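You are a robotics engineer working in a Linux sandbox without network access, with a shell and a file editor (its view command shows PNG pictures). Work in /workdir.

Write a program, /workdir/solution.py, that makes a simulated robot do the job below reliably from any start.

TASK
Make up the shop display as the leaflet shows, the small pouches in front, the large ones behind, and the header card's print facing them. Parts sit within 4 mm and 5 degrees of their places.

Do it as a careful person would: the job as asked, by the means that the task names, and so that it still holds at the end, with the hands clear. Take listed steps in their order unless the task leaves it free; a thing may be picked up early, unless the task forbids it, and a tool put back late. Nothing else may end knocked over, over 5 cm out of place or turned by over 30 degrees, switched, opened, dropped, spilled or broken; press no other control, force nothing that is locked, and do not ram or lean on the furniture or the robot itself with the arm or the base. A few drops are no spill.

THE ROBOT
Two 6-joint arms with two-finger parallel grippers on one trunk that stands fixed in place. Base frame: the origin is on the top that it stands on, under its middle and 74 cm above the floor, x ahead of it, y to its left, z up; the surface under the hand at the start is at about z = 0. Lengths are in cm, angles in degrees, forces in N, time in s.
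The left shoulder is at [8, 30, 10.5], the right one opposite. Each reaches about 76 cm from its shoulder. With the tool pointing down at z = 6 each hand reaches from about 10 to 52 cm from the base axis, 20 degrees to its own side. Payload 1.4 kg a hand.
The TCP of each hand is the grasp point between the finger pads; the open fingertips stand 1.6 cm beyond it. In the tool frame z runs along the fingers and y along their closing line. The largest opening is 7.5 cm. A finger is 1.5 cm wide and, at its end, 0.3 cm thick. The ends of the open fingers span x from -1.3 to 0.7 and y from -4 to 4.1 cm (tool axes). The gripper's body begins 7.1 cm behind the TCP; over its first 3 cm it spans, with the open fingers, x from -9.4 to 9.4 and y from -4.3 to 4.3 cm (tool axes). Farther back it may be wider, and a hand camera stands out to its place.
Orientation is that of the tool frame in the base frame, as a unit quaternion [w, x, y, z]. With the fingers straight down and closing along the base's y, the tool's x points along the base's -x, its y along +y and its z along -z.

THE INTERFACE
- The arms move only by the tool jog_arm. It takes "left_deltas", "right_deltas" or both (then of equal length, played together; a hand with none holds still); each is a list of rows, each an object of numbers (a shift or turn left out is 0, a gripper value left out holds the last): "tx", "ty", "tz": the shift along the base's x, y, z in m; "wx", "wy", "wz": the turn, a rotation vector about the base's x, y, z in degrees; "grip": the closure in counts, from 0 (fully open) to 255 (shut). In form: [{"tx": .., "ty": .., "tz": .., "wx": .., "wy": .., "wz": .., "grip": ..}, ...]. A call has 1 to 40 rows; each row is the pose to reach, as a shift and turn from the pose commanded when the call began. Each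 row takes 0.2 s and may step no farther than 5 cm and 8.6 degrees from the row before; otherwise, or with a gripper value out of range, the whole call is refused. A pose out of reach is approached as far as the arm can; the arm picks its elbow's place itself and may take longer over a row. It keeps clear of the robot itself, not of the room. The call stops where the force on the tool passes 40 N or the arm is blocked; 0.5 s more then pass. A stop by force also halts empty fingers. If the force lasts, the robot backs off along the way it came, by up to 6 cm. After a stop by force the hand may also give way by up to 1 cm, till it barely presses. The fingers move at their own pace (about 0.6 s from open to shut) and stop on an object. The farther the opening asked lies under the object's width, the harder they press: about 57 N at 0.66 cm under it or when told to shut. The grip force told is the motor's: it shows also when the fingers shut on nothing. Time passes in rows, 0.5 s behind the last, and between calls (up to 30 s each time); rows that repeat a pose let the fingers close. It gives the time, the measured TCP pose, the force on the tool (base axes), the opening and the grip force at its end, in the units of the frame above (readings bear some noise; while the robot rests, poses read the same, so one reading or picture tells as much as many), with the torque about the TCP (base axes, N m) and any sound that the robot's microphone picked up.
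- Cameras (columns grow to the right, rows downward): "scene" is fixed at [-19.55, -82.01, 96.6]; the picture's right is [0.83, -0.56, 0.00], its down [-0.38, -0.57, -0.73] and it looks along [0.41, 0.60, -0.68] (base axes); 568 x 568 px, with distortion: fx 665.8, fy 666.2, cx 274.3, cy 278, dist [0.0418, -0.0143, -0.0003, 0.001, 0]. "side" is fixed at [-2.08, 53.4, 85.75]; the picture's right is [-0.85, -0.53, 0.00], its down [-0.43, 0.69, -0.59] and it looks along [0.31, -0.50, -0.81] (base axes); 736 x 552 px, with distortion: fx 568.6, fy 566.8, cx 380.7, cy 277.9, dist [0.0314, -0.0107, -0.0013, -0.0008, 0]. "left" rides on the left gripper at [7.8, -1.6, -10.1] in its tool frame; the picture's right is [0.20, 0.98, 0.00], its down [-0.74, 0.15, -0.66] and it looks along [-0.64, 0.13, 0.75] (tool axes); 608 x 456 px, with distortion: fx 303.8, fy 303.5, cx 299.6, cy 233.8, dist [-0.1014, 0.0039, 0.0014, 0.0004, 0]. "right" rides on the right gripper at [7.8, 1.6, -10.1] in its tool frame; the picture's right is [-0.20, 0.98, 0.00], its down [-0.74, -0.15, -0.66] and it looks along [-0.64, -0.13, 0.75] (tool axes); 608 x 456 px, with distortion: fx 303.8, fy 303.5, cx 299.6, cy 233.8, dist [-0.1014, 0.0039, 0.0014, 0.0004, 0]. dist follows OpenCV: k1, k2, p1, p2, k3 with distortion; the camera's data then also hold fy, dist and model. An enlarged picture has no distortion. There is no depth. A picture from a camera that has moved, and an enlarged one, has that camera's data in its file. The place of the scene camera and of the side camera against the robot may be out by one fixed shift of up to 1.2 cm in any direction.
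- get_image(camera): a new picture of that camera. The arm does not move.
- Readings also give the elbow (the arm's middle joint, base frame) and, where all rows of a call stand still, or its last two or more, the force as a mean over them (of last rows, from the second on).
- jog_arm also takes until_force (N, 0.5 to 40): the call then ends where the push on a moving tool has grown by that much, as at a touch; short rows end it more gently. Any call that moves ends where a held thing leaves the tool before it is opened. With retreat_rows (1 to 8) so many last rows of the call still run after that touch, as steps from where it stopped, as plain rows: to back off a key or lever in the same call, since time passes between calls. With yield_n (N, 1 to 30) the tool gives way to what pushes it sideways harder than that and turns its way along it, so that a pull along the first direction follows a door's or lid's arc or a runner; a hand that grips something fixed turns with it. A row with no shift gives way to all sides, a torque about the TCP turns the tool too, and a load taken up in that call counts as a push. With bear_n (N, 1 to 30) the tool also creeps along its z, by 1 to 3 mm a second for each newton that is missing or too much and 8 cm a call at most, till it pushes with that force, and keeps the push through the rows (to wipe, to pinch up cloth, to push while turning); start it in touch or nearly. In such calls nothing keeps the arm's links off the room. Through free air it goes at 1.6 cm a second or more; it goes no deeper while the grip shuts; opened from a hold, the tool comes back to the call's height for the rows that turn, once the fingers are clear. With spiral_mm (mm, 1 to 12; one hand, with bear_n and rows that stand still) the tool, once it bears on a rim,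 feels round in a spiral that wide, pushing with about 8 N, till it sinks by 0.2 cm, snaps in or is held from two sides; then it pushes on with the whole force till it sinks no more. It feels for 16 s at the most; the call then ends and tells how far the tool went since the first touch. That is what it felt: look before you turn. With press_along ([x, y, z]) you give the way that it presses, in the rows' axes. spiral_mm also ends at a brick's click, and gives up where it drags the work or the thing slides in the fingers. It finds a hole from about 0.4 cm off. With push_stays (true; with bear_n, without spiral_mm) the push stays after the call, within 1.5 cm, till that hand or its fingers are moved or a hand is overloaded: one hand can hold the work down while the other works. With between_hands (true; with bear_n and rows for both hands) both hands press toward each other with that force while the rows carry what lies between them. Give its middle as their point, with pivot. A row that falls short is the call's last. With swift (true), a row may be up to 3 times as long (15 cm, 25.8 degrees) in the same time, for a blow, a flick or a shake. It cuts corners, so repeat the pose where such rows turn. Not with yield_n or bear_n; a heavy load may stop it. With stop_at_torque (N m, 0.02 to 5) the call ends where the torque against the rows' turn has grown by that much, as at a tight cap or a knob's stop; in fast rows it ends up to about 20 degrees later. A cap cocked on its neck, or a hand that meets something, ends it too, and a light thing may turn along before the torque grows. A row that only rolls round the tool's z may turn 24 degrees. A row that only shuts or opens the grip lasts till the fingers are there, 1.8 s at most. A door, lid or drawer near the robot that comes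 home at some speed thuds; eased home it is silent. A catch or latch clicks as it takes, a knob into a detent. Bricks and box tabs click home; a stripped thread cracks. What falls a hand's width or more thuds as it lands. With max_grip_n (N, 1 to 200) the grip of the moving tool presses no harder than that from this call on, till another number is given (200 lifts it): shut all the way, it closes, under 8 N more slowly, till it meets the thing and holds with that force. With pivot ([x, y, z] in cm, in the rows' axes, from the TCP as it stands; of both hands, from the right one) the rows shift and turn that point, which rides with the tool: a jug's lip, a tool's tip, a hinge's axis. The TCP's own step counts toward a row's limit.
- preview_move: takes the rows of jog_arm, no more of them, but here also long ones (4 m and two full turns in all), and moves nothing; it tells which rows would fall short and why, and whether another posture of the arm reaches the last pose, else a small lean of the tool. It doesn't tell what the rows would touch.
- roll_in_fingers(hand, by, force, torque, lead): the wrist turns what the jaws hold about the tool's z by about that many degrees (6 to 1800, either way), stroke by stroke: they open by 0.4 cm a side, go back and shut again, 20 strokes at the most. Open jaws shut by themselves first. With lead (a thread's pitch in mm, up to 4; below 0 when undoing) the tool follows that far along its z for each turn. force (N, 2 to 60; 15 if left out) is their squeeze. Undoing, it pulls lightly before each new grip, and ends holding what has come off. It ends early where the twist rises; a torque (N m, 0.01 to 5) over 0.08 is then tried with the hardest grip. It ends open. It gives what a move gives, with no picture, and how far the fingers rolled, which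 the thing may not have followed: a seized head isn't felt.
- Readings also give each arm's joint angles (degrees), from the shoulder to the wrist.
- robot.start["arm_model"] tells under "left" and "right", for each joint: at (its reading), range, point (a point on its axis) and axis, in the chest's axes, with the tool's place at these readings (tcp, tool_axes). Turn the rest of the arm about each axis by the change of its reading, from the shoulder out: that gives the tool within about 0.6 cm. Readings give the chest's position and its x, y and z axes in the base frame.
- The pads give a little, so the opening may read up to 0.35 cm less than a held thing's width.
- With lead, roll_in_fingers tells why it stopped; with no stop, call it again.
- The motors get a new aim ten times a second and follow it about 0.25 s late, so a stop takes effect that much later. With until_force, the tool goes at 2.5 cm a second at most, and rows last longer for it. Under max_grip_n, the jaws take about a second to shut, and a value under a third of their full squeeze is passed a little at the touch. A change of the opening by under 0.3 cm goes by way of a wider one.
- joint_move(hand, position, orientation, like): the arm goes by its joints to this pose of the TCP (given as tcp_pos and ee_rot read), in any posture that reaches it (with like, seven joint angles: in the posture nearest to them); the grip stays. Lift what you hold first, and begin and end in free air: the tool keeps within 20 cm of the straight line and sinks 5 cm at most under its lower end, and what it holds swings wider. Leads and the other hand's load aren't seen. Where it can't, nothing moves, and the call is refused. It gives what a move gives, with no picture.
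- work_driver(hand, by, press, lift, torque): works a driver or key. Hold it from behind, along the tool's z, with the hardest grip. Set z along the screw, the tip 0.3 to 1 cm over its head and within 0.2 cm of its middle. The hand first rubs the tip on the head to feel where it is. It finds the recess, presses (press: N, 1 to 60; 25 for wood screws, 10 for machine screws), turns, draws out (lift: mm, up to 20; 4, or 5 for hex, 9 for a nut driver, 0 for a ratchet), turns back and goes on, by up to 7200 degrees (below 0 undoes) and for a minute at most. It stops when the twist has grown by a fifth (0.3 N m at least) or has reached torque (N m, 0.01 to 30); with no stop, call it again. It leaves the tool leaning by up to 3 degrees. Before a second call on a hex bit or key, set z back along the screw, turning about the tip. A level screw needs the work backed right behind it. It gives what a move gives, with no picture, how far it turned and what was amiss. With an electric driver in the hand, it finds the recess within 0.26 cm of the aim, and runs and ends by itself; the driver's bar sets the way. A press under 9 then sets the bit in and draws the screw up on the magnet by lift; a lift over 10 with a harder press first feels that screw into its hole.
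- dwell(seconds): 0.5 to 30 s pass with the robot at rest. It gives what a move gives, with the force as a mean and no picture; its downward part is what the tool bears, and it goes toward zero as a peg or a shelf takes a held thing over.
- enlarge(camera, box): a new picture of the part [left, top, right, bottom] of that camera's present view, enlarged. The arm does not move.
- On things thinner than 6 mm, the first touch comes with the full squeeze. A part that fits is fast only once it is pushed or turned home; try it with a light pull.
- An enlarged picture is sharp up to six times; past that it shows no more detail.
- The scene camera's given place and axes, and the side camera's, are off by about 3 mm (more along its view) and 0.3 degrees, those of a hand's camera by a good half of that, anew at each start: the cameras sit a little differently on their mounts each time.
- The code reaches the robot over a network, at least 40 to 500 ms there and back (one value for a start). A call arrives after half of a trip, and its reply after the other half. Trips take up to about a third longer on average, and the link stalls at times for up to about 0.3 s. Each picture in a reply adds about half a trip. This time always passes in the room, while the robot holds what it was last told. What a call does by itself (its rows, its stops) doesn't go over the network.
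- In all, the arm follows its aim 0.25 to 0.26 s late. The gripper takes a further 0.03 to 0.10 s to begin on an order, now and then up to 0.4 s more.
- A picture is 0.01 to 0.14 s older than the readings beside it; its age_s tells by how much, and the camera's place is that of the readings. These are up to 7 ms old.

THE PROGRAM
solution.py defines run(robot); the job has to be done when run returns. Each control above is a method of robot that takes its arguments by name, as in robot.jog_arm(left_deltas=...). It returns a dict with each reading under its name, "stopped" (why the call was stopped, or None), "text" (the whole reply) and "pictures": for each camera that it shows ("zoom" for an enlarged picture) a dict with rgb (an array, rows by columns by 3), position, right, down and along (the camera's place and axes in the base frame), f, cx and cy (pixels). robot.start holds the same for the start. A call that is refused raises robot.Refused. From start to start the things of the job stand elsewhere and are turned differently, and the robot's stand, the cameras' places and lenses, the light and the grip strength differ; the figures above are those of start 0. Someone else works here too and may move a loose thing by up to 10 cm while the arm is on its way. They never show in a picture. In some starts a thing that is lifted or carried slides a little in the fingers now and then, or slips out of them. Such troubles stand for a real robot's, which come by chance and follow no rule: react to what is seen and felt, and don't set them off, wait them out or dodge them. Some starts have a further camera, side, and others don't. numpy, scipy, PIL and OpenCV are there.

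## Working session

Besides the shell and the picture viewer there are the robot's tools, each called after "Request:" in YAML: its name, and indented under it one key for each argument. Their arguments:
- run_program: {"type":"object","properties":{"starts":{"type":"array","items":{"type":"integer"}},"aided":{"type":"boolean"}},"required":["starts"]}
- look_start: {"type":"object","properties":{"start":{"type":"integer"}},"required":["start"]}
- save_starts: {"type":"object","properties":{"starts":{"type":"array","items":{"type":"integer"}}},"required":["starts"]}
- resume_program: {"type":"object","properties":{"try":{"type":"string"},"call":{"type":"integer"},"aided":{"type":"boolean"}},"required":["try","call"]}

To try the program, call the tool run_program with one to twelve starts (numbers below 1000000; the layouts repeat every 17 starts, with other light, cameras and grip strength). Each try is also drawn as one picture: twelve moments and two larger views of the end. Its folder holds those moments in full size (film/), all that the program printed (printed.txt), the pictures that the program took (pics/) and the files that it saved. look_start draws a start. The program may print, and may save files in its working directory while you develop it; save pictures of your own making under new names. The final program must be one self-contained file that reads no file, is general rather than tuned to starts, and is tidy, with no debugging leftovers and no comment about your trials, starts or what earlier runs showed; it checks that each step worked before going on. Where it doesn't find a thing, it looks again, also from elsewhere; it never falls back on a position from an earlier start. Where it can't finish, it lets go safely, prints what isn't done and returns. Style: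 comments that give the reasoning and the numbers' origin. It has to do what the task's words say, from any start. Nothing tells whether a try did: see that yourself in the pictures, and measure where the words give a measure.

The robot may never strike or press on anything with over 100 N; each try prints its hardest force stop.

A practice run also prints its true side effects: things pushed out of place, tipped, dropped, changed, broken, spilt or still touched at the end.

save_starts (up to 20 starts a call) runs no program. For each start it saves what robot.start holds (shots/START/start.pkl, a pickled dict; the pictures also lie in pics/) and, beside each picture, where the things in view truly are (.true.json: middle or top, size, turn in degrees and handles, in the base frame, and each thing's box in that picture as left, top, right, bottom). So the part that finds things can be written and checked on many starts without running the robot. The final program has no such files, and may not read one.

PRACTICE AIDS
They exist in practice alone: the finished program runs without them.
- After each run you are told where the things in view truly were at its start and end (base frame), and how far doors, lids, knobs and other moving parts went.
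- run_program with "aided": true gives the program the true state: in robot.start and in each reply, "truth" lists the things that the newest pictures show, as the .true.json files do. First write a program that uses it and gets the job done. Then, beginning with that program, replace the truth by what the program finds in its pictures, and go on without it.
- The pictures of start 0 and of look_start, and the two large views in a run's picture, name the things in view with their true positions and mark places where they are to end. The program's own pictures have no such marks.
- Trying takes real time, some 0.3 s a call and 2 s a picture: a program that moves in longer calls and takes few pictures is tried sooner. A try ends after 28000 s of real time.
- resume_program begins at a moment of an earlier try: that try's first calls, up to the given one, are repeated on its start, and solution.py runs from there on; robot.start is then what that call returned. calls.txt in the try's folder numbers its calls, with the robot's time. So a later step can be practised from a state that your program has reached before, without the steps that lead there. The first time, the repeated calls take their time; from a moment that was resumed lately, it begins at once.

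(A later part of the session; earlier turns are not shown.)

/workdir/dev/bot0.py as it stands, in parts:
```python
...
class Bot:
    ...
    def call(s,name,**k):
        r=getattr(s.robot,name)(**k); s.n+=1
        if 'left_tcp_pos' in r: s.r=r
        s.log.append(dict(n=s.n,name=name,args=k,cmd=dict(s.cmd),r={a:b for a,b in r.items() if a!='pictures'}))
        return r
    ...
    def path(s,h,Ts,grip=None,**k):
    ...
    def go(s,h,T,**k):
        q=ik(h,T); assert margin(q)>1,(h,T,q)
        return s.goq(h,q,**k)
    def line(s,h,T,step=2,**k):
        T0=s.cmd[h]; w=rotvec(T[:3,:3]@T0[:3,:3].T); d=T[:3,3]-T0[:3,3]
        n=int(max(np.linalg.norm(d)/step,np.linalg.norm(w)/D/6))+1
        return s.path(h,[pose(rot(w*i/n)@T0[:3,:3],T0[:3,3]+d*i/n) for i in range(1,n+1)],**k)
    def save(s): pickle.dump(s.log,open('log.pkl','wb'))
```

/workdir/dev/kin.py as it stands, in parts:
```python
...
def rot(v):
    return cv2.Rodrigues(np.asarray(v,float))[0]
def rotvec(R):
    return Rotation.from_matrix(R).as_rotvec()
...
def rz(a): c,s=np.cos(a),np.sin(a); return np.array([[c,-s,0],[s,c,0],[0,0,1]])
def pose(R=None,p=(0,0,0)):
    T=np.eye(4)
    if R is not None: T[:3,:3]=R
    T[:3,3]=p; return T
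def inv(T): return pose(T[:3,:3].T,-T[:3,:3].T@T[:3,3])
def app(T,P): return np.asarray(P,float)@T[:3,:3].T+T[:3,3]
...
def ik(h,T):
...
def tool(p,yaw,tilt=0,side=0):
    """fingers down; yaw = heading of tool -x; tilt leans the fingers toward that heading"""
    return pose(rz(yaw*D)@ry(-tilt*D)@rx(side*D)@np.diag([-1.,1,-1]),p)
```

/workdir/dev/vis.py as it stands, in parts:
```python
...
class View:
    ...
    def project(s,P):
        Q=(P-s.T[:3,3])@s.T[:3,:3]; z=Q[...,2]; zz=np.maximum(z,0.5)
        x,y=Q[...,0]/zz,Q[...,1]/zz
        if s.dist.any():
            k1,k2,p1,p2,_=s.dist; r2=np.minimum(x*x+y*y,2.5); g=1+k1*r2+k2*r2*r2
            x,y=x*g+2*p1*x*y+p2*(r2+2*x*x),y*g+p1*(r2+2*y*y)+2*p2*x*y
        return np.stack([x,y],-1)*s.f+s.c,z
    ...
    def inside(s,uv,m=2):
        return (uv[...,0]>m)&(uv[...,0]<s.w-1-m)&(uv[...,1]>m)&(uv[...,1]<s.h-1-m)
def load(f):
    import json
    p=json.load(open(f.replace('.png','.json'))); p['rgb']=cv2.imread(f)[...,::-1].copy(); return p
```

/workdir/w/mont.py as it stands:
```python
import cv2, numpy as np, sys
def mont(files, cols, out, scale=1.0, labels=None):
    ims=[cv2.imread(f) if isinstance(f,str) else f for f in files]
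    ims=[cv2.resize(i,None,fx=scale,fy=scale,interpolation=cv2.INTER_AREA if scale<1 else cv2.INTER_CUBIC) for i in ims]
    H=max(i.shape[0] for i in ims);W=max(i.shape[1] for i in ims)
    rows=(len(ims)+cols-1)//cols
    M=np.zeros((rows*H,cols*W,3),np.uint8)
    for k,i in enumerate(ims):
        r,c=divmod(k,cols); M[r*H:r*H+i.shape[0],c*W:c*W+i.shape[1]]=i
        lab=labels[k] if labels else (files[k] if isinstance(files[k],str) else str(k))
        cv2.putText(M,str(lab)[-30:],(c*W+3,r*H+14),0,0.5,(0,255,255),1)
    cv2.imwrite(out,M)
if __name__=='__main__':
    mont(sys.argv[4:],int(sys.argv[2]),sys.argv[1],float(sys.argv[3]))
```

View /workdir/w/a.png

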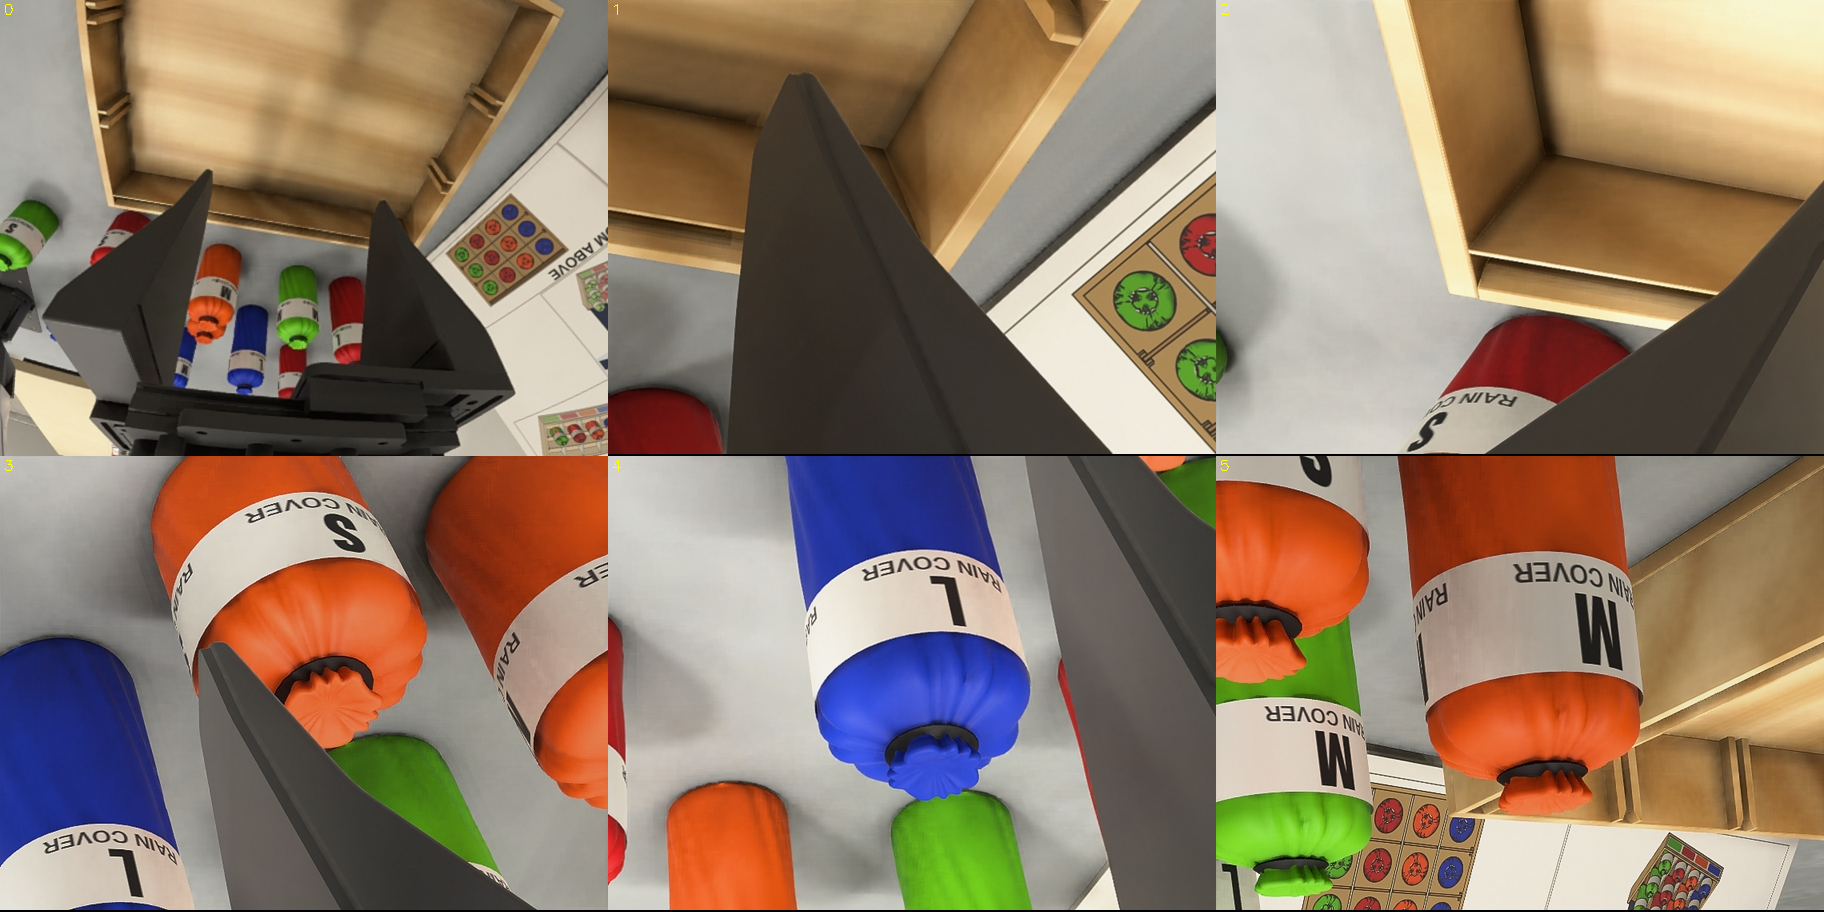

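```bash
cd /workdir; cat >> dev/vis.py <<'E'
# ---- solids
TABLE,WOOD,WHITE,NAVY,HIDDEN=range(5)
# (log brightness, warmth, greenness)
LOOK=np.array([[0,0,0],[0,.42,0],[.25,.08,0],[-.7,-.45,0],[0,0,0]])
def prism(poly,axis,lo,hi,mat=WOOD,edges=True):
    """convex polygon (in the two other axes, in their order) drawn out along axis"""
    poly=np.array(poly,float); n=len(poly); o=[a for a in range(3) if a!=axis]
    V=np.zeros((2*n,3)); V[:,o]=np.vstack([poly,poly]); V[:n,axis]=lo; V[n:,axis]=hi
    N=np.zeros((8,3)); d=np.full(8,1e3); mid=V.mean(0)
    for i in range(n):
        e=poly[(i+1)%n]-poly[i]; N[i,o]=np.array([e[1],-e[0]])/np.hypot(*e)
        if N[i]@(V[i]-mid)<0: N[i]*=-1
        d[i]=N[i]@V[i]
    N[n,axis],d[n],N[n+1,axis],d[n+1]=-1,-lo,1,hi
    E=[(V[a],V[b]) for i in range(n) for a,b in ((i,(i+1)%n),(n+i,n+(i+1)%n),(i,n+i))] if edges else []
    return N,d,mat,E
def box(x0,x1,y0,y1,z0,z1,mat=WOOD,edges=True):
    return prism([(x0,y0),(x1,y0),(x1,y1),(x0,y1)],2,z0,z1,mat,edges)
class Solid:
    def __init__(s,parts):
        s.N=np.array([p[0] for p in parts],np.float32); s.d=np.array([p[1] for p in parts],np.float32)
        s.mat=np.array([p[2] for p in parts]); s.E=np.array([e for p in parts for e in p[3]]).reshape(-1,2,3)
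    def cast(s,T,o,v):
        o=app(inv(T),o).astype(np.float32); v=(v@T[:3,:3]).astype(np.float32)
        den=(v@s.N.reshape(-1,3).T).reshape(len(v),-1,8); num=s.d-s.N@o
        t=num/np.where(np.abs(den)<1e-7,1e-7,den)
        enter=np.where(den<=-1e-7,t,-1e9); leave=np.where(den>-1e-7,t,1e9).min(2)
        first=enter.max(2); first=np.where((first<leave)&(leave>0),first,np.inf)
        b=first.argmin(1); i=np.arange(len(v))
        return first[i,b],s.mat[b],s.N[b,enter[i,b].argmax(1)]@T[:3,:3].T
def cast(things,o,v):
    t=np.full(len(v),np.inf); mat=np.full(len(v),TABLE); n=np.tile([0,0,1.],(len(v),1))
    for solid,T in things:
        a,m,k=solid.cast(T,o,v); near=a<t
        t[near],mat[near],n[near]=a[near],m[near],k[near]
    return t,mat,n
def edge_points(view,targets,others=(),gap=5):
    """targets: [(solid,T)] -> visible edge samples"""
    E=np.concatenate([app(T,s.E) for s,T in targets]); o=view.T[:3,3]
    L=np.linalg.norm(E[:,1]-E[:,0],axis=1); tang=(E[:,1]-E[:,0])/L[:,None]
    uv,z=view.project(E); px=np.minimum(np.linalg.norm(uv[:,1]-uv[:,0],axis=1),L*view.f[0]/8)
    n=np.minimum((px/gap).astype(int),400); k=np.repeat(np.arange(len(E)),n)
    u=(np.arange(len(k))-np.repeat(np.cumsum(n)-n,n)+.5)/n[k]
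    P=E[k,0]+(E[k,1]-E[k,0])*u[:,None]; tang=tang[k]
    uv,z=view.project(P); ok=view.inside(uv,4)&(z>2)
    P,tang,uv=P[ok],tang[ok],uv[ok]
    _,first=np.unique(np.round(P/.03).astype(int),axis=0,return_index=True)
    P,tang,uv=P[first],tang[first],uv[first]
    if not len(P): return None
    v=P-o; r=np.linalg.norm(v,axis=1); v/=r[:,None]
    side=np.cross(v,tang); side/=np.linalg.norm(side,axis=1,keepdims=True)+1e-9
    nrm=view.project(P+.02*side)[0]-uv; tn=view.project(P+.02*tang)[0]-uv
    tn/=np.linalg.norm(tn,axis=1,keepdims=True)+1e-9
    nrm-=(nrm*tn).sum(1,keepdims=True)*tn; nrm/=np.linalg.norm(nrm,axis=1,keepdims=True)+1e-9
    things=list(targets)+list(others)
    eps=0.012/r[:,None]
    (ta,ma,na),(tb,mb,nb)=[cast(things,o,v+sg*eps*side) for sg in (-1,1)]
    near=np.minimum(ta,tb)
    look=lambda m,n: LOOK[m]+np.outer(np.where(m==TABLE,0,.45*n[:,2]-.2),[1,0,0])
    want=look(mb,nb)-look(ma,na)
    want[(ma!=mb)&((ma==WOOD)|(mb==WOOD))&(ma!=WHITE)&(mb!=WHITE),0]=0
    want*=SCALE; size=np.linalg.norm(want,axis=1)
    ok=(np.abs(near-r)<.35)&(ma!=HIDDEN)&(mb!=HIDDEN)&(size>.15)
    # a hollow corner only darkens softly
    ok&=~((np.abs(ta-tb)<.35)&(ma==mb)&(((nb-na)*side).sum(1)<0))
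    return dict(P=P[ok],uv=uv[ok],n=nrm[ok],want=want[ok]/size[ok,None],mats=np.stack([ma,mb],1)[ok])
SCALE=np.array([1,2.,2.])
def profiles(view,e,reach):
    """edge strength along each sample's normal, in half pixels"""
    s=np.arange(-reach-1,reach+1.01,.5); t=e['n'][:,::-1]*[1,-1]; I=0
    for a in (-1.5,0,1.5):
        m=((e['uv']+a*t)[:,None]+e['n'][:,None]*s[None,:,None]).astype(np.float32)
        I=I+cv2.remap(view.img,m[...,0],m[...,1],cv2.INTER_LINEAR,borderMode=cv2.BORDER_REPLICATE)/3
    S=I.sum(2)+30
    F=np.stack([np.log(S),(I[...,0]-I[...,2])/S,(I[...,1]-(I[...,0]+I[...,2])/2)/S],-1)*SCALE
    G=F[:,4:]-F[:,:-4]; g=(G*e['want'][:,None]).sum(2)
    raw=np.linalg.norm(I[:,3:-1]-I[:,1:-3],axis=2)
    return s[2:-2],g,raw
def twist(x,c):
    R=rot(x[3:]); return pose(R,c+x[:3]-R@c)
def jac(view,e,c):
    J=np.empty((len(e['P']),6))
    for k in range(6):
        x=np.zeros(6); x[k]=1e-3
        J[:,k]=((view.project(app(twist(x,c),e['P']))[0]-e['uv'])*e['n']).sum(1)*1e3
    return J
RNG=np.random.default_rng(0)
def coarse(views,es,c,cov):
    L=np.linalg.cholesky(cov+1e-12*np.eye(6)); Js=[]; Gs=[]
    for v,e in zip(views,es):
        e={k:a[::1+len(a)//300] for k,a in e.items()}
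        J=jac(v,e,c)@L; Js.append(J); Gs.append((v,e))
    J=np.concatenate(Js).astype(np.float32); spread=np.percentile(np.linalg.norm(J,axis=1),70)
    reach=int(np.clip(3*spread,6,120))
    g=np.concatenate([profiles(v,e,reach)[1] for v,e in Gs]).astype(np.float32)
    g=np.clip(g/.12,0,1)*(g>=cv2.dilate(g,np.ones((1,5))))
    dist=np.array([cv2.distanceTransform((x[None]<.35).astype(np.uint8),cv2.DIST_L1,3)[0] for x in g])/2
    rows=np.arange(len(g))*g.shape[1]; X=RNG.normal(size=(4000,6)); X[0]=0; step=.5
    tol=max(spread/4,1.2)
    while True:
        tab=np.exp(-.5*(np.minimum(dist,1e3)/tol)**2); tab-=tab.mean(1,keepdims=True); tab[:,[0,-1]]=0
        idx=np.clip(np.rint(2*(X.astype(np.float32)@J.T+reach)),0,g.shape[1]-1).astype(int)
        sc=tab.ravel()[idx+rows].mean(1)-.002*(X*X).sum(1)
        order=np.argsort(-sc)
        if tol<=1.2 and step<.1: return L@X[order[0]]
        keep=X[order[:60]]; tol=max(tol*.75,1.2); step*=.72
        H=np.linalg.cholesky(np.linalg.inv(J.T@J/len(J)/(1.2*tol)**2*3+np.eye(6)/max(step,.15)**2))
        X=np.vstack([keep,np.repeat(keep,25,0)+RNG.normal(size=(1500,6))@H.T])
def match(view,e,reach):
    s,g,raw=profiles(view,e,reach); i=np.arange(len(g))
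    peak=(g>=cv2.dilate(g,np.ones((1,5))))&(g>.035); peak[:,[0,1,-2,-1]]=False
    sc=np.where(peak,np.minimum(g,.2)*np.exp(-.5*(s/(.6*reach))**2),0); k=sc.argmax(1); ok=sc[i,k]>0
    k=np.clip(k,3,len(s)-4); k=k+raw[i[:,None],k[:,None]+np.arange(-2,3)].argmax(1)-2
    a,b,c=raw[i,k-1],raw[i,k],raw[i,k+1]
    return s[k]+.5*np.clip((a-c)/np.minimum(2*(a-2*b+c),-1e-6),-.5,.5),ok
def align(views,targets,others,c,cov,wide=True):
    """rigid move M of targets (about c, prior cov) that puts their edges on the pictures'"""
    M=np.eye(4); x=np.zeros(6); W=np.linalg.inv(cov+1e-12*np.eye(6))
    def sample():
        moved=[(s,twist(x,c)@T) for s,T in targets]
        pairs=[(v,edge_points(v,moved,others(v) if callable(others) else others)) for v in views]
        return [(v,e) for v,e in pairs if e and len(e['P'])>3]
    pairs=sample()
    if not pairs: return M,cov,0,0
    if wide:
        x=coarse(*zip(*pairs),c,cov); pairs=sample()
    for it,reach in enumerate((6,5,4,3,3)):
        if it==2: pairs=sample()
        if not pairs: return M,cov,0,0
        Js=[];rs=[];total=0; Mx=twist(x,c)
        if it in (0,2): local=[app(inv(Mx),e['P']) for v,e in pairs]
        for (v,e),P in zip(pairs,local):
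            e['P']=app(Mx,P); e['uv']=v.project(e['P'])[0]
            r,ok=match(v,e,reach); Js.append(jac(v,e,c+x[:3])[ok]); rs.append(r[ok]); total+=len(r)
        J=np.concatenate(Js); r=np.concatenate(rs); dx=np.zeros(6)
        for _ in range(6):
            res=r-J@dx; w=1/(1+(res/(.25*reach))**2)**2/9
            H=J.T@(J*w[:,None])+W; dx=np.linalg.solve(H,J.T@(w*r)-W@x)
        x=np.r_[x[:3]+dx[:3],rotvec(rot(dx[3:])@rot(x[3:]))]
    good=int((np.abs(r-J@dx)<1.0).sum())
    return twist(x,c),np.linalg.inv(H),good,good/max(total,1)
def sig(t,r): return np.diag(np.r_[np.broadcast_to(t,3),np.broadcast_to(r,3)*D]**2)
def draw(view,targets,others=(),k=1):
    im=cv2.resize(view.rgb[...,::-1].copy(),None,fx=k,fy=k,interpolation=cv2.INTER_CUBIC); e=edge_points(view,targets,others)
    if e and len(e['P']):
        r,ok=match(view,e,3)
        for p,a,b in zip(e['uv'],r,ok):
            cv2.circle(im,tuple(np.rint(((p+.5)*k-.5)*8).astype(int)),6,(0,255,0) if b and abs(a)<1 else (255,0,255),-1,cv2.LINE_AA,3)
    return im
E
cat > dev/t1.py <<'E'
import sys; sys.path.insert(0,'dev'); sys.path.insert(0,'.')
from vis import *
from w.mont import mont
np.set_printoptions(precision=2,suppress=True,linewidth=200)
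P='runs/006_start16/pics/'
tray=Solid([box(-13.4,13.4,-10.45,-9.85,0,4.4),box(-13.4,13.4,9.85,10.45,0,4.4),box(-13.4,-12.8,-9.85,9.85,0,4.4),box(12.8,13.4,-9.85,9.85,0,4.4),box(-12.8,12.8,-9.85,9.85,0,.4)])
Tt=pose(rz(-166*D),[31.8,12.4,0]); ims=[]; out={}
for n in ('016_left','022_left','029_left','034_left','040_left','046_left','059_right','066_scene','067_side'):
    v=View(load(P+n+'.png')); t=time.time(); T0=v.T.copy()
    hand=n[4] in 'lr'
    M,C,g,fr=align([v],[(tray,Tt)],[],v.T[:3,3] if hand else Tt[:3,3],sig(.6,3) if hand else sig(1,.3))
    v.T=inv(M)@v.T; out[n]=v.T
    print(n,g,round(fr,2),v.T[:3,3]-T0[:3,3],rotvec(v.T[:3,:3]@T0[:3,:3].T)/D,np.sqrt(np.diag(C))*[1,1,1,57,57,57],round(time.time()-t,2))
    ims.append(draw(v,[(tray,Tt)]))
mont(ims[:6],3,'w/a.png'); pickle.dump(out,open('w/cams006.pkl','wb'))
E
python dev/t1.py
```

```text
016_left 243 0.75 [-0.1  -0.25 -0.15] [-0.76 -1.04  1.42] [0.26 0.28 0.07 0.59 0.41 0.2 ] 0.2
022_left 287 0.57 [-0.28 -0.3  -0.29] [-0.65 -1.35  1.11] [0.18 0.17 0.05 0.47 0.28 0.21] 0.22
029_left 356 0.75 [ 0.18 -0.37 -0.36] [-0.56 -0.54  1.69] [0.1  0.13 0.03 0.28 0.23 0.18] 0.21
034_left 263 0.78 [ 0.24 -0.32 -0.49] [-1.36 -0.15  1.39] [0.24 0.18 0.05 0.33 0.46 0.19] 0.15
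040_left 282 0.9 [-0.44 -0.15 -0.07] [-1.71 -0.6   0.67] [0.33 0.45 0.37 1.13 0.62 0.55] 0.16
046_left 309 0.79 [-0.4  -0.39 -0.37] [-1.07 -0.79  1.09] [0.22 0.17 0.08 0.37 0.39 0.21] 0.17
059_right 116 0.53 [-0.03  0.11  0.1 ] [ 1.17 -3.2   0.88] [0.53 0.29 0.44 0.42 0.51 0.53] 0.15
066_scene 173 0.91 [ 0.4  -0.55  0.29] [-0.03 -0.05  0.08] [0.11 0.19 0.35 0.29 0.28 0.24] 0.11
067_side 89 0.53 [ 0.46 -0.5   0.11] [0.01 0.01 0.04] [0.16 0.32 0.64 0.29 0.29 0.28] 0.16
```

View /workdir/w/a.png

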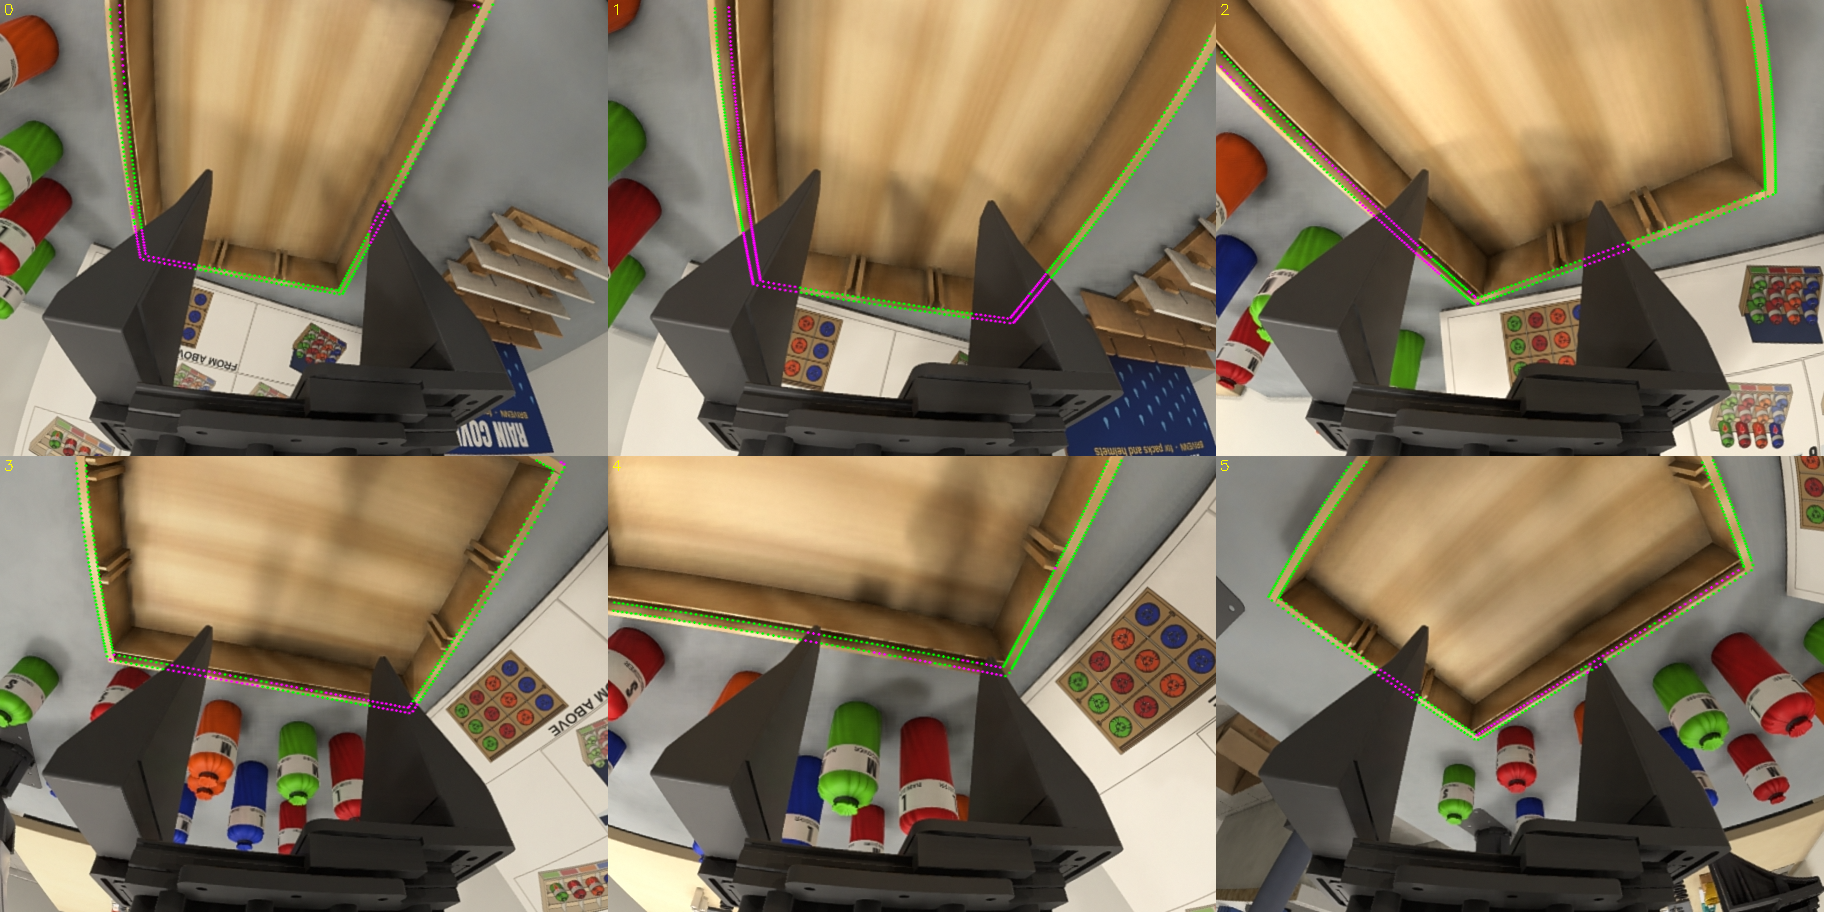

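```bash
cd /workdir; cat > solution.py <<'E'
import sys,os
sys.path.insert(0,'/workdir/dev')
from bot0 import *
from vis import *
def run(robot):
    b=Bot(robot)
    def shot(h,zooms=(),full=True):
        b.call('dwell',seconds=0.5)
        v=View(b.call('get_image',camera=h)['pictures'][h])
        for P,w in zooms:
            (u,vv),_=v.project(np.array(P,float)); hh=w*v.h/v.w; u=np.clip(u,w,v.w-w); vv=np.clip(vv,hh,v.h-hh)
            b.call('enlarge',camera=h,box=[int(u-w),int(vv-hh),int(u+w),int(vv+hh)])
    Tt=pose(rz(-166*D),[31.8,12.4,0]); t=lambda *P: app(Tt,P)
    h='left'
    b.line(h,tool([24,49,15],0,5))
    b.go(h,tool([26,30,15],0,3))
    b.go(h,tool(t(-10,8.3,9),14,0)); shot(h,[(t(-12.8,9.5,4),60)])
    b.go(h,tool(t(-15,8.3,7.5),14,0)); shot(h,[(t(-12.8,9.5,4),70),(t(-9,9.5,4),70)])
    b.go(h,tool(t(-15,1.5,7.5),14,0)); shot(h,[(t(-12.8,2.7,4),70),(t(-12.8,-3.5,4),70)])
    b.go(h,tool(t(-5,0,14),0,0))
    b.go(h,tool([26,30,15],0,3))
    b.go(h,tool([20,44,9],7,15)); shot(h,[([27.3,47,2],70),([27.3,38,2],100),([27.3,50,2],100)])
    b.go(h,tool([22,44,14],7,5))
    b.go(h,tool([34,45,9],7,-5)); shot(h,[([38,45,3],70),([38,52,3],100),([38,38,3],100)])
    b.go(h,tool([22,44,14],7,5))
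    h='right'
    b.line(h,tool([38,-29.7,22],0,25))
    cam=robot.start['pictures']['scene']['position']
    p=np.array([52,-15,32.]); d=p-cam; d/=np.linalg.norm(d)
    z=np.array([1,0.1,0.]); z-=d*(z@d); z/=np.linalg.norm(z)
    for R in (np.c_[d,np.cross(z,d),z],np.c_[np.cross(d,z),d,z]):
        T=pose(R,p); T[:3,3]-=T[:3,:3]@[0,0,-8]*0; print(ik(h,T)/D)
        b.go(h,T); shot('scene',[(app(T,[-2,0,-9]),120),(app(T,[-2,0,-4]),65)])
        b.path(h,[T]*5,grip=255); shot('scene',[(app(T,[-2,0,-4]),65)]); shot(h)
        print(b.r['right_opening'],b.r['right_tcp_pos'],b.r['right_gripper_force'])
        b.path(h,[T]*5,grip=0); print(b.r['right_opening'],b.r['right_tcp_pos'])
    for g in (50,100,150,200,230,245,250,255):
        b.path(h,[T],grip=g); print(g,b.r['t'],b.r['right_opening'],b.r['right_tcp_pos'],b.r['right_gripper_force'])
        if g in (100,200): shot(h)
    b.save()
E
```

```text
(no output)
```

Request:
run_program:
  starts: [16]
  aided: true

```text
start 16: the program crashed; ended at 3 s after 2 calls; force stops 0; side effects: none; picture: runs/007_start16/film.png
truly, at the start (base frame, cm): display tray middle [31.8, 12.4, 2.2], turned -166.0 degrees; short divider middle [27.3, 44.0, 2.7], turned -83.0 degrees; short divider middle [30.9, 44.4, 2.7], turned -83.0 degrees; short divider middle [34.4, 44.8, 2.7], turned -83.0 degrees; long divider middle [38.0, 45.2, 2.7], turned -83.0 degrees; long divider middle [41.6, 45.6, 2.7], turned -83.0 degrees; header card middle [45.5, 46.0, 9.1], turned -83.0 degrees; small blue pouch middle [17.0, -22.6, 3.6], turned -104.0 degrees; small orange pouch middle [33.1, -13.5, 3.6], turned -90.0 degrees; small red pouch middle [22.6, -6.9, 3.6], turned -133.0 degrees; small green pouch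 middle [12.4, -10.0, 3.6], turned -56.0 degrees; medium blue pouch middle [31.9, -26.7, 4.5], turned 148.0 degrees; medium orange pouch middle [32.3, -7.1, 4.5], turned -79.0 degrees; medium red pouch middle [48.9, -23.6, 4.5], turned -75.0 degrees; medium green pouch middle [41.3, -6.6, 4.5], turned -89.0 degrees; large blue pouch middle [39.3, -16.4, 5.4], turned -90.0 degrees
truly, at the end (base frame, cm): display tray middle [31.8, 12.4, 2.2], turned -166.0 degrees; short divider middle [27.3, 44.0, 2.7], turned -83.0 degrees; short divider middle [30.9, 44.4, 2.7], turned -83.0 degrees; short divider middle [34.4, 44.8, 2.7], turned -83.0 degrees; long divider middle [38.0, 45.2, 2.7], turned -83.0 degrees; long divider middle [41.6, 45.6, 2.7], turned -83.0 degrees; header card middle [45.5, 46.0, 9.1], turned -83.0 degrees; small blue pouch middle [17.0, -22.6, 3.6], turned -104.0 degrees; small orange pouch middle [33.1, -13.5, 3.6], turned -90.0 degrees; small red pouch middle [22.6, -6.9, 3.6], turned -133.0 degrees; small green pouch middle [12.4, -10.0, 3.6], turned -56.0 degrees; medium blue pouch middle [31.9, -26.7, 4.5], turned 148.0 degrees; medium orange pouch middle [32.3, -7.1, 4.5], turned -79.0 degrees; medium red pouch middle [48.9, -23.6, 4.5], turned -75.0 degrees; medium green pouch middle [41.3, -6.6, 4.5], turned -89.0 degrees; large blue pouch middle [39.3, -16.4, 5.4], turned -90.0 degrees
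Traceback (most recent call last):
  File "solution.py", line 17, in run
    b.go(h,tool(t(-10,8.3,9),14,0)); shot(h,[(t(-12.8,9.5,4),60)])
    ~~~~^^^^^^^^^^^^^^^^^^^^^^^^^^^
  File "/workdir/dev/bot0.py", line 31, in go
    q=ik(h,T); assert margin(q)>1,(h,T,q)
                      ^^^^^^^^^^^
AssertionError: ('left', array([[-0.97029573, -0.2419219 ,  0.        , 43.510909  ],
       [-0.2419219 ,  0.97029573,  0.        ,  6.76576443],
       [ 0.        ,  0.        , -1.        ,  9.        ],
       [ 0.        ,  0.        ,  0.        ,  1.        ]]), array([-0.48784929,  0.91348399, -0.92983692,  1.58714926,  0.        ,
       -0.73219539]))
```

```bash
cd /workdir; P=$(ls -d runs/007*)/pics; ls $P/*.png | xargs -n1 basename | tr '\n' ' '; python w/mont.py w/a.png 3 1 $(ls $P/0*_zoom.png | head -9)
```

```text
000_left.png 000_right.png 000_scene.png 000_side.png ls: cannot access 'runs/007_start16/pics/0*_zoom.png': No such file or directory
Traceback (most recent call last):
  File "/workdir/w/mont.py", line 14, in <module>
    mont(sys.argv[4:],int(sys.argv[2]),sys.argv[1],float(sys.argv[3]))
    ~~~~^^^^^^^^^^^^^^^^^^^^^^^^^^^^^^^^^^^^^^^^^^^^^^^^^^^^^^^^^^^^^^
  File "/workdir/w/mont.py", line 5, in mont
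    H=max(i.shape[0] for i in ims);W=max(i.shape[1] for i in ims)
ValueError: max() iterable argument is empty
```

View /workdir/w/a.png

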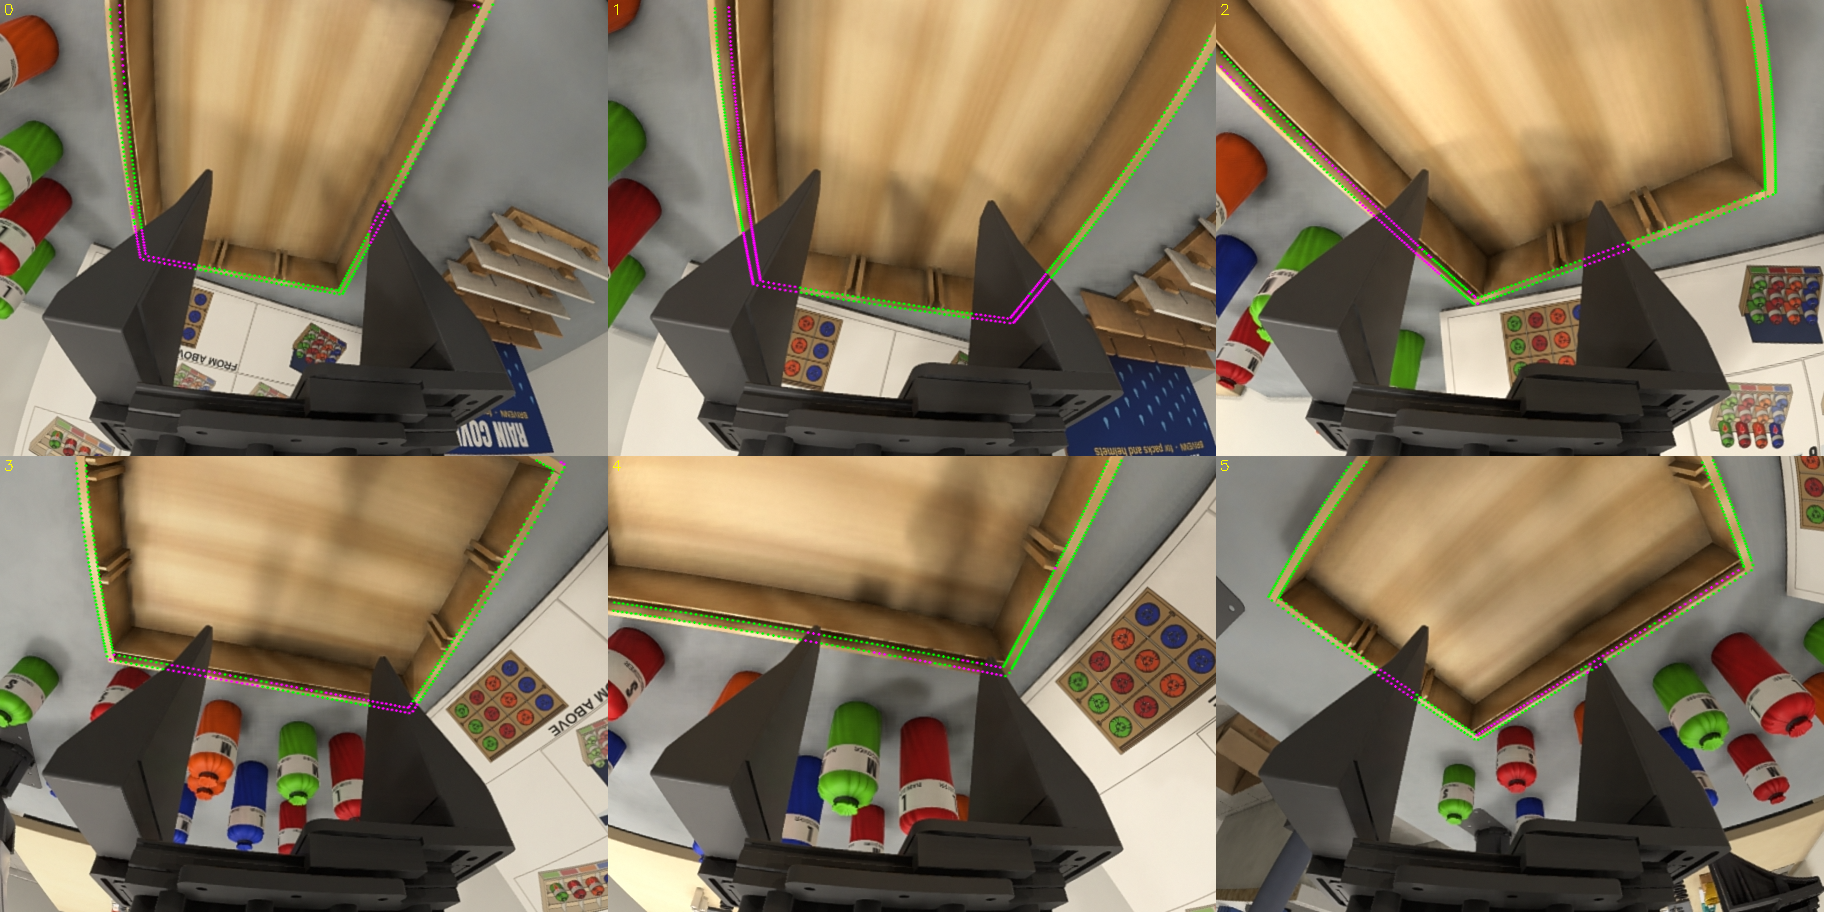

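```bash
cd /workdir; python - <<'E'
s=open('solution.py').read()
s=s.replace("""    b.go(h,tool(t(-10,8.3,9),14,0)); shot(h,[(t(-12.8,9.5,4),60)])
    b.go(h,tool(t(-15,8.3,7.5),14,0)); shot(h,[(t(-12.8,9.5,4),70),(t(-9,9.5,4),70)])
    b.go(h,tool(t(-15,1.5,7.5),14,0)); shot(h,[(t(-12.8,2.7,4),70),(t(-12.8,-3.5,4),70)])
""","""    b.go(h,tool([30,10,13],-60,0))
    b.go(h,tool(t(9,10.8,8.5),-160,0)); shot(h,[(t(12.8,9.5,4),60)])
    b.go(h,tool(t(14,10.8,7.5),-166,0)); shot(h,[(t(12.8,9.5,4),70),(t(9,9.5,4),70)])
    b.go(h,tool(t(14,2.5,7.5),-160,0)); shot(h,[(t(12.8,2.7,4),70),(t(12.8,-3.5,4),70)])
""")
open('solution.py','w').write(s)
E
cat > dev/dry.py <<'E'
import pickle,sys,runpy,os
class Fake:
    def __init__(s,n): s.start=pickle.load(open(f'/workdir/shots/{n}/start.pkl','rb'))
    def __getattr__(s,name):
        def f(**k):
            r=dict(s.start); r['pictures']=dict(r['pictures'],zoom=r['pictures']['scene']); return r
        return f
os.chdir('/tmp'); runpy.run_path('/workdir/solution.py')['run'](Fake(sys.argv[1]))
E
python dev/dry.py 16 2>&1 | tail -22
```

```text
[ 26.00767669  12.44329319  38.80798995 -90.93703113 -22.65057018
  -4.02754955]
Traceback (most recent call last):
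  File "/workdir/dev/dry.py", line 8, in <module>
    os.chdir('/tmp'); runpy.run_path('/workdir/solution.py')['run'](Fake(sys.argv[1]))
                      ~~~~~~~~~~~~~~~~~~~~~~~~~~~~~~~~~~~~~~~~~~~~~^^^^^^^^^^^^^^^^^^^
  File "/workdir/solution.py", line 34, in run
    b.go(h,T); shot('scene',[(app(T,[-2,0,-9]),120),(app(T,[-2,0,-4]),65)])
    ~~~~^^^^^
  File "/workdir/dev/bot0.py", line 31, in go
    q=ik(h,T); assert margin(q)>1,(h,T,q)
                      ^^^^^^^^^^^
AssertionError: ('right', array([[ 5.82208727e-01, -9.76667433e-02,  8.07151910e-01,
         5.20000000e+01],
       [ 2.11936436e-01,  9.76667433e-01, -3.46939836e-02,
        -1.50000000e+01],
       [-7.84930535e-01,  1.91264039e-01,  5.89323444e-01,
         3.20000000e+01],
       [ 0.00000000e+00,  0.00000000e+00,  0.00000000e+00,
         1.00000000e+00]]), array([ 0.45391959,  0.21717644,  0.6773272 , -1.58715061, -0.39532703,
       -0.070294  ]))
```

```bash
cd /workdir; sed -i 's/p=np.array(\[52,-15,32.\])/p=np.array([45,-18,50.])/; s/z=np.array(\[1,0.1,0.\])/z=np.array([1,0.35,0.])/' solution.py; python dev/dry.py 16 2>&1 | head -12
```

```text
[ 15.8496903  -15.09970884  27.26652738 -55.59176053   2.43093619
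   2.43726602]
7.51 [39.82, -29.7, 12.53] 0.1
7.51 [39.82, -29.7, 12.53]
[ 24.9887223   -7.75095301  28.72743314 -64.49913838  -4.2078216
 -93.84783882]
7.51 [39.82, -29.7, 12.53] 0.1
7.51 [39.82, -29.7, 12.53]
50 0.0 7.51 [39.82, -29.7, 12.53] 0.1
100 0.0 7.51 [39.82, -29.7, 12.53] 0.1
150 0.0 7.51 [39.82, -29.7, 12.53] 0.1
200 0.0 7.51 [39.82, -29.7, 12.53] 0.1
```

Request:
run_program:
  starts: [16]
  aided: true

```text
start 16: the program ran to its end; ended at 72 s after 70 calls; force stops 0; side effects: none; picture: runs/008_start16/film.png
truly, at the start (base frame, cm): display tray middle [31.8, 12.4, 2.2], turned -166.0 degrees; short divider middle [27.3, 44.0, 2.7], turned -83.0 degrees; short divider middle [30.9, 44.4, 2.7], turned -83.0 degrees; short divider middle [34.4, 44.8, 2.7], turned -83.0 degrees; long divider middle [38.0, 45.2, 2.7], turned -83.0 degrees; long divider middle [41.6, 45.6, 2.7], turned -83.0 degrees; header card middle [45.5, 46.0, 9.1], turned -83.0 degrees; small blue pouch middle [17.0, -22.6, 3.6], turned -104.0 degrees; small orange pouch middle [33.1, -13.5, 3.6], turned -90.0 degrees; small red pouch middle [22.6, -6.9, 3.6], turned -133.0 degrees; small green pouch middle [12.4, -10.0, 3.6], turned -56.0 degrees; medium blue pouch middle [31.9, -26.7, 4.5], turned 148.0 degrees; medium orange pouch middle [32.3, -7.1, 4.5], turned -79.0 degrees; medium red pouch middle [48.9, -23.6, 4.5], turned -75.0 degrees; medium green pouch middle [41.3, -6.6, 4.5], turned -89.0 degrees; large blue pouch middle [39.3, -16.4, 5.4], turned -90.0 degrees
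truly, at the end (base frame, cm): display tray middle [31.8, 12.4, 2.2], turned -166.0 degrees; short divider middle [27.3, 44.0, 2.7], turned -83.0 degrees; short divider middle [30.9, 44.4, 2.7], turned -83.0 degrees; short divider middle [34.4, 44.8, 2.7], turned -83.0 degrees; long divider middle [38.0, 45.2, 2.7], turned -83.0 degrees; long divider middle [41.6, 45.6, 2.7], turned -83.0 degrees; header card middle [45.5, 46.0, 9.1], turned -83.0 degrees; small blue pouch middle [17.0, -22.6, 3.6], turned -104.0 degrees; small orange pouch middle [33.1, -13.5, 3.6], turned -90.0 degrees; small red pouch middle [22.3, -7.2, 3.6], turned -124.0 degrees; small green pouch middle [12.4, -10.0, 3.6], turned -56.0 degrees; medium blue pouch middle [31.9, -26.7, 4.5], turned 148.0 degrees; medium orange pouch middle [32.3, -7.1, 4.5], turned -79.0 degrees; medium red pouch middle [48.9, -23.6, 4.5], turned -75.0 degrees; medium green pouch middle [41.3, -6.6, 4.5], turned -89.0 degrees; large blue pouch middle [39.3, -16.4, 5.4], turned -90.0 degrees
[ 15.8496903  -15.09970884  27.26652738 -55.59176053   2.43093619
   2.43726602]
0.01 [45.07, -17.96, 50.06] 41.1
7.47 [45.06, -17.92, 50.07]
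[ 24.9887223   -7.75095301  28.72743314 -64.49913838  -4.2078216
 -93.84783882]
0.0 [44.98, -18.07, 50.19] 41.7
7.5 [44.96, -18.07, 50.15]
50 62.1 6.02 [44.96, -18.07, 50.15] 0.1
100 63.1 4.57 [44.96, -18.07, 50.15] 0.1
150 65.6 3.11 [44.96, -18.06, 50.15] 0.0
200 66.7 1.61 [44.96, -18.06, 50.15] 0.1
230 69.0 0.78 [44.96, -18.06, 50.14] 0.0
245 70.1 0.31 [44.96, -18.05, 50.14] 0.0
250 70.9 0.31 [44.96, -18.05, 50.14] 0.0
255 71.8 0.0 [44.96, -18.05, 50.14] 41.3
```

```bash
cd /workdir; P=$(ls -d runs/008*)/pics; ls $P/*.png | xargs -n1 basename | tr '\n' ' '; python w/mont.py w/a.png 3 1 $(ls $P/0*_zoom.png | head -9)
```

```text
000_left.png 000_right.png 000_scene.png 000_side.png 007_left.png 008_zoom.png 012_left.png 013_zoom.png 014_zoom.png 017_left.png 018_zoom.png 019_zoom.png 026_left.png 027_zoom.png 028_zoom.png 029_zoom.png 034_left.png 035_zoom.png 036_zoom.png 037_zoom.png 043_scene.png 044_zoom.png 045_zoom.png 048_scene.png 049_zoom.png 051_right.png 056_scene.png 057_zoom.png 058_zoom.png 061_scene.png 062_zoom.png 064_right.png 070_right.png 075_right.png 
```

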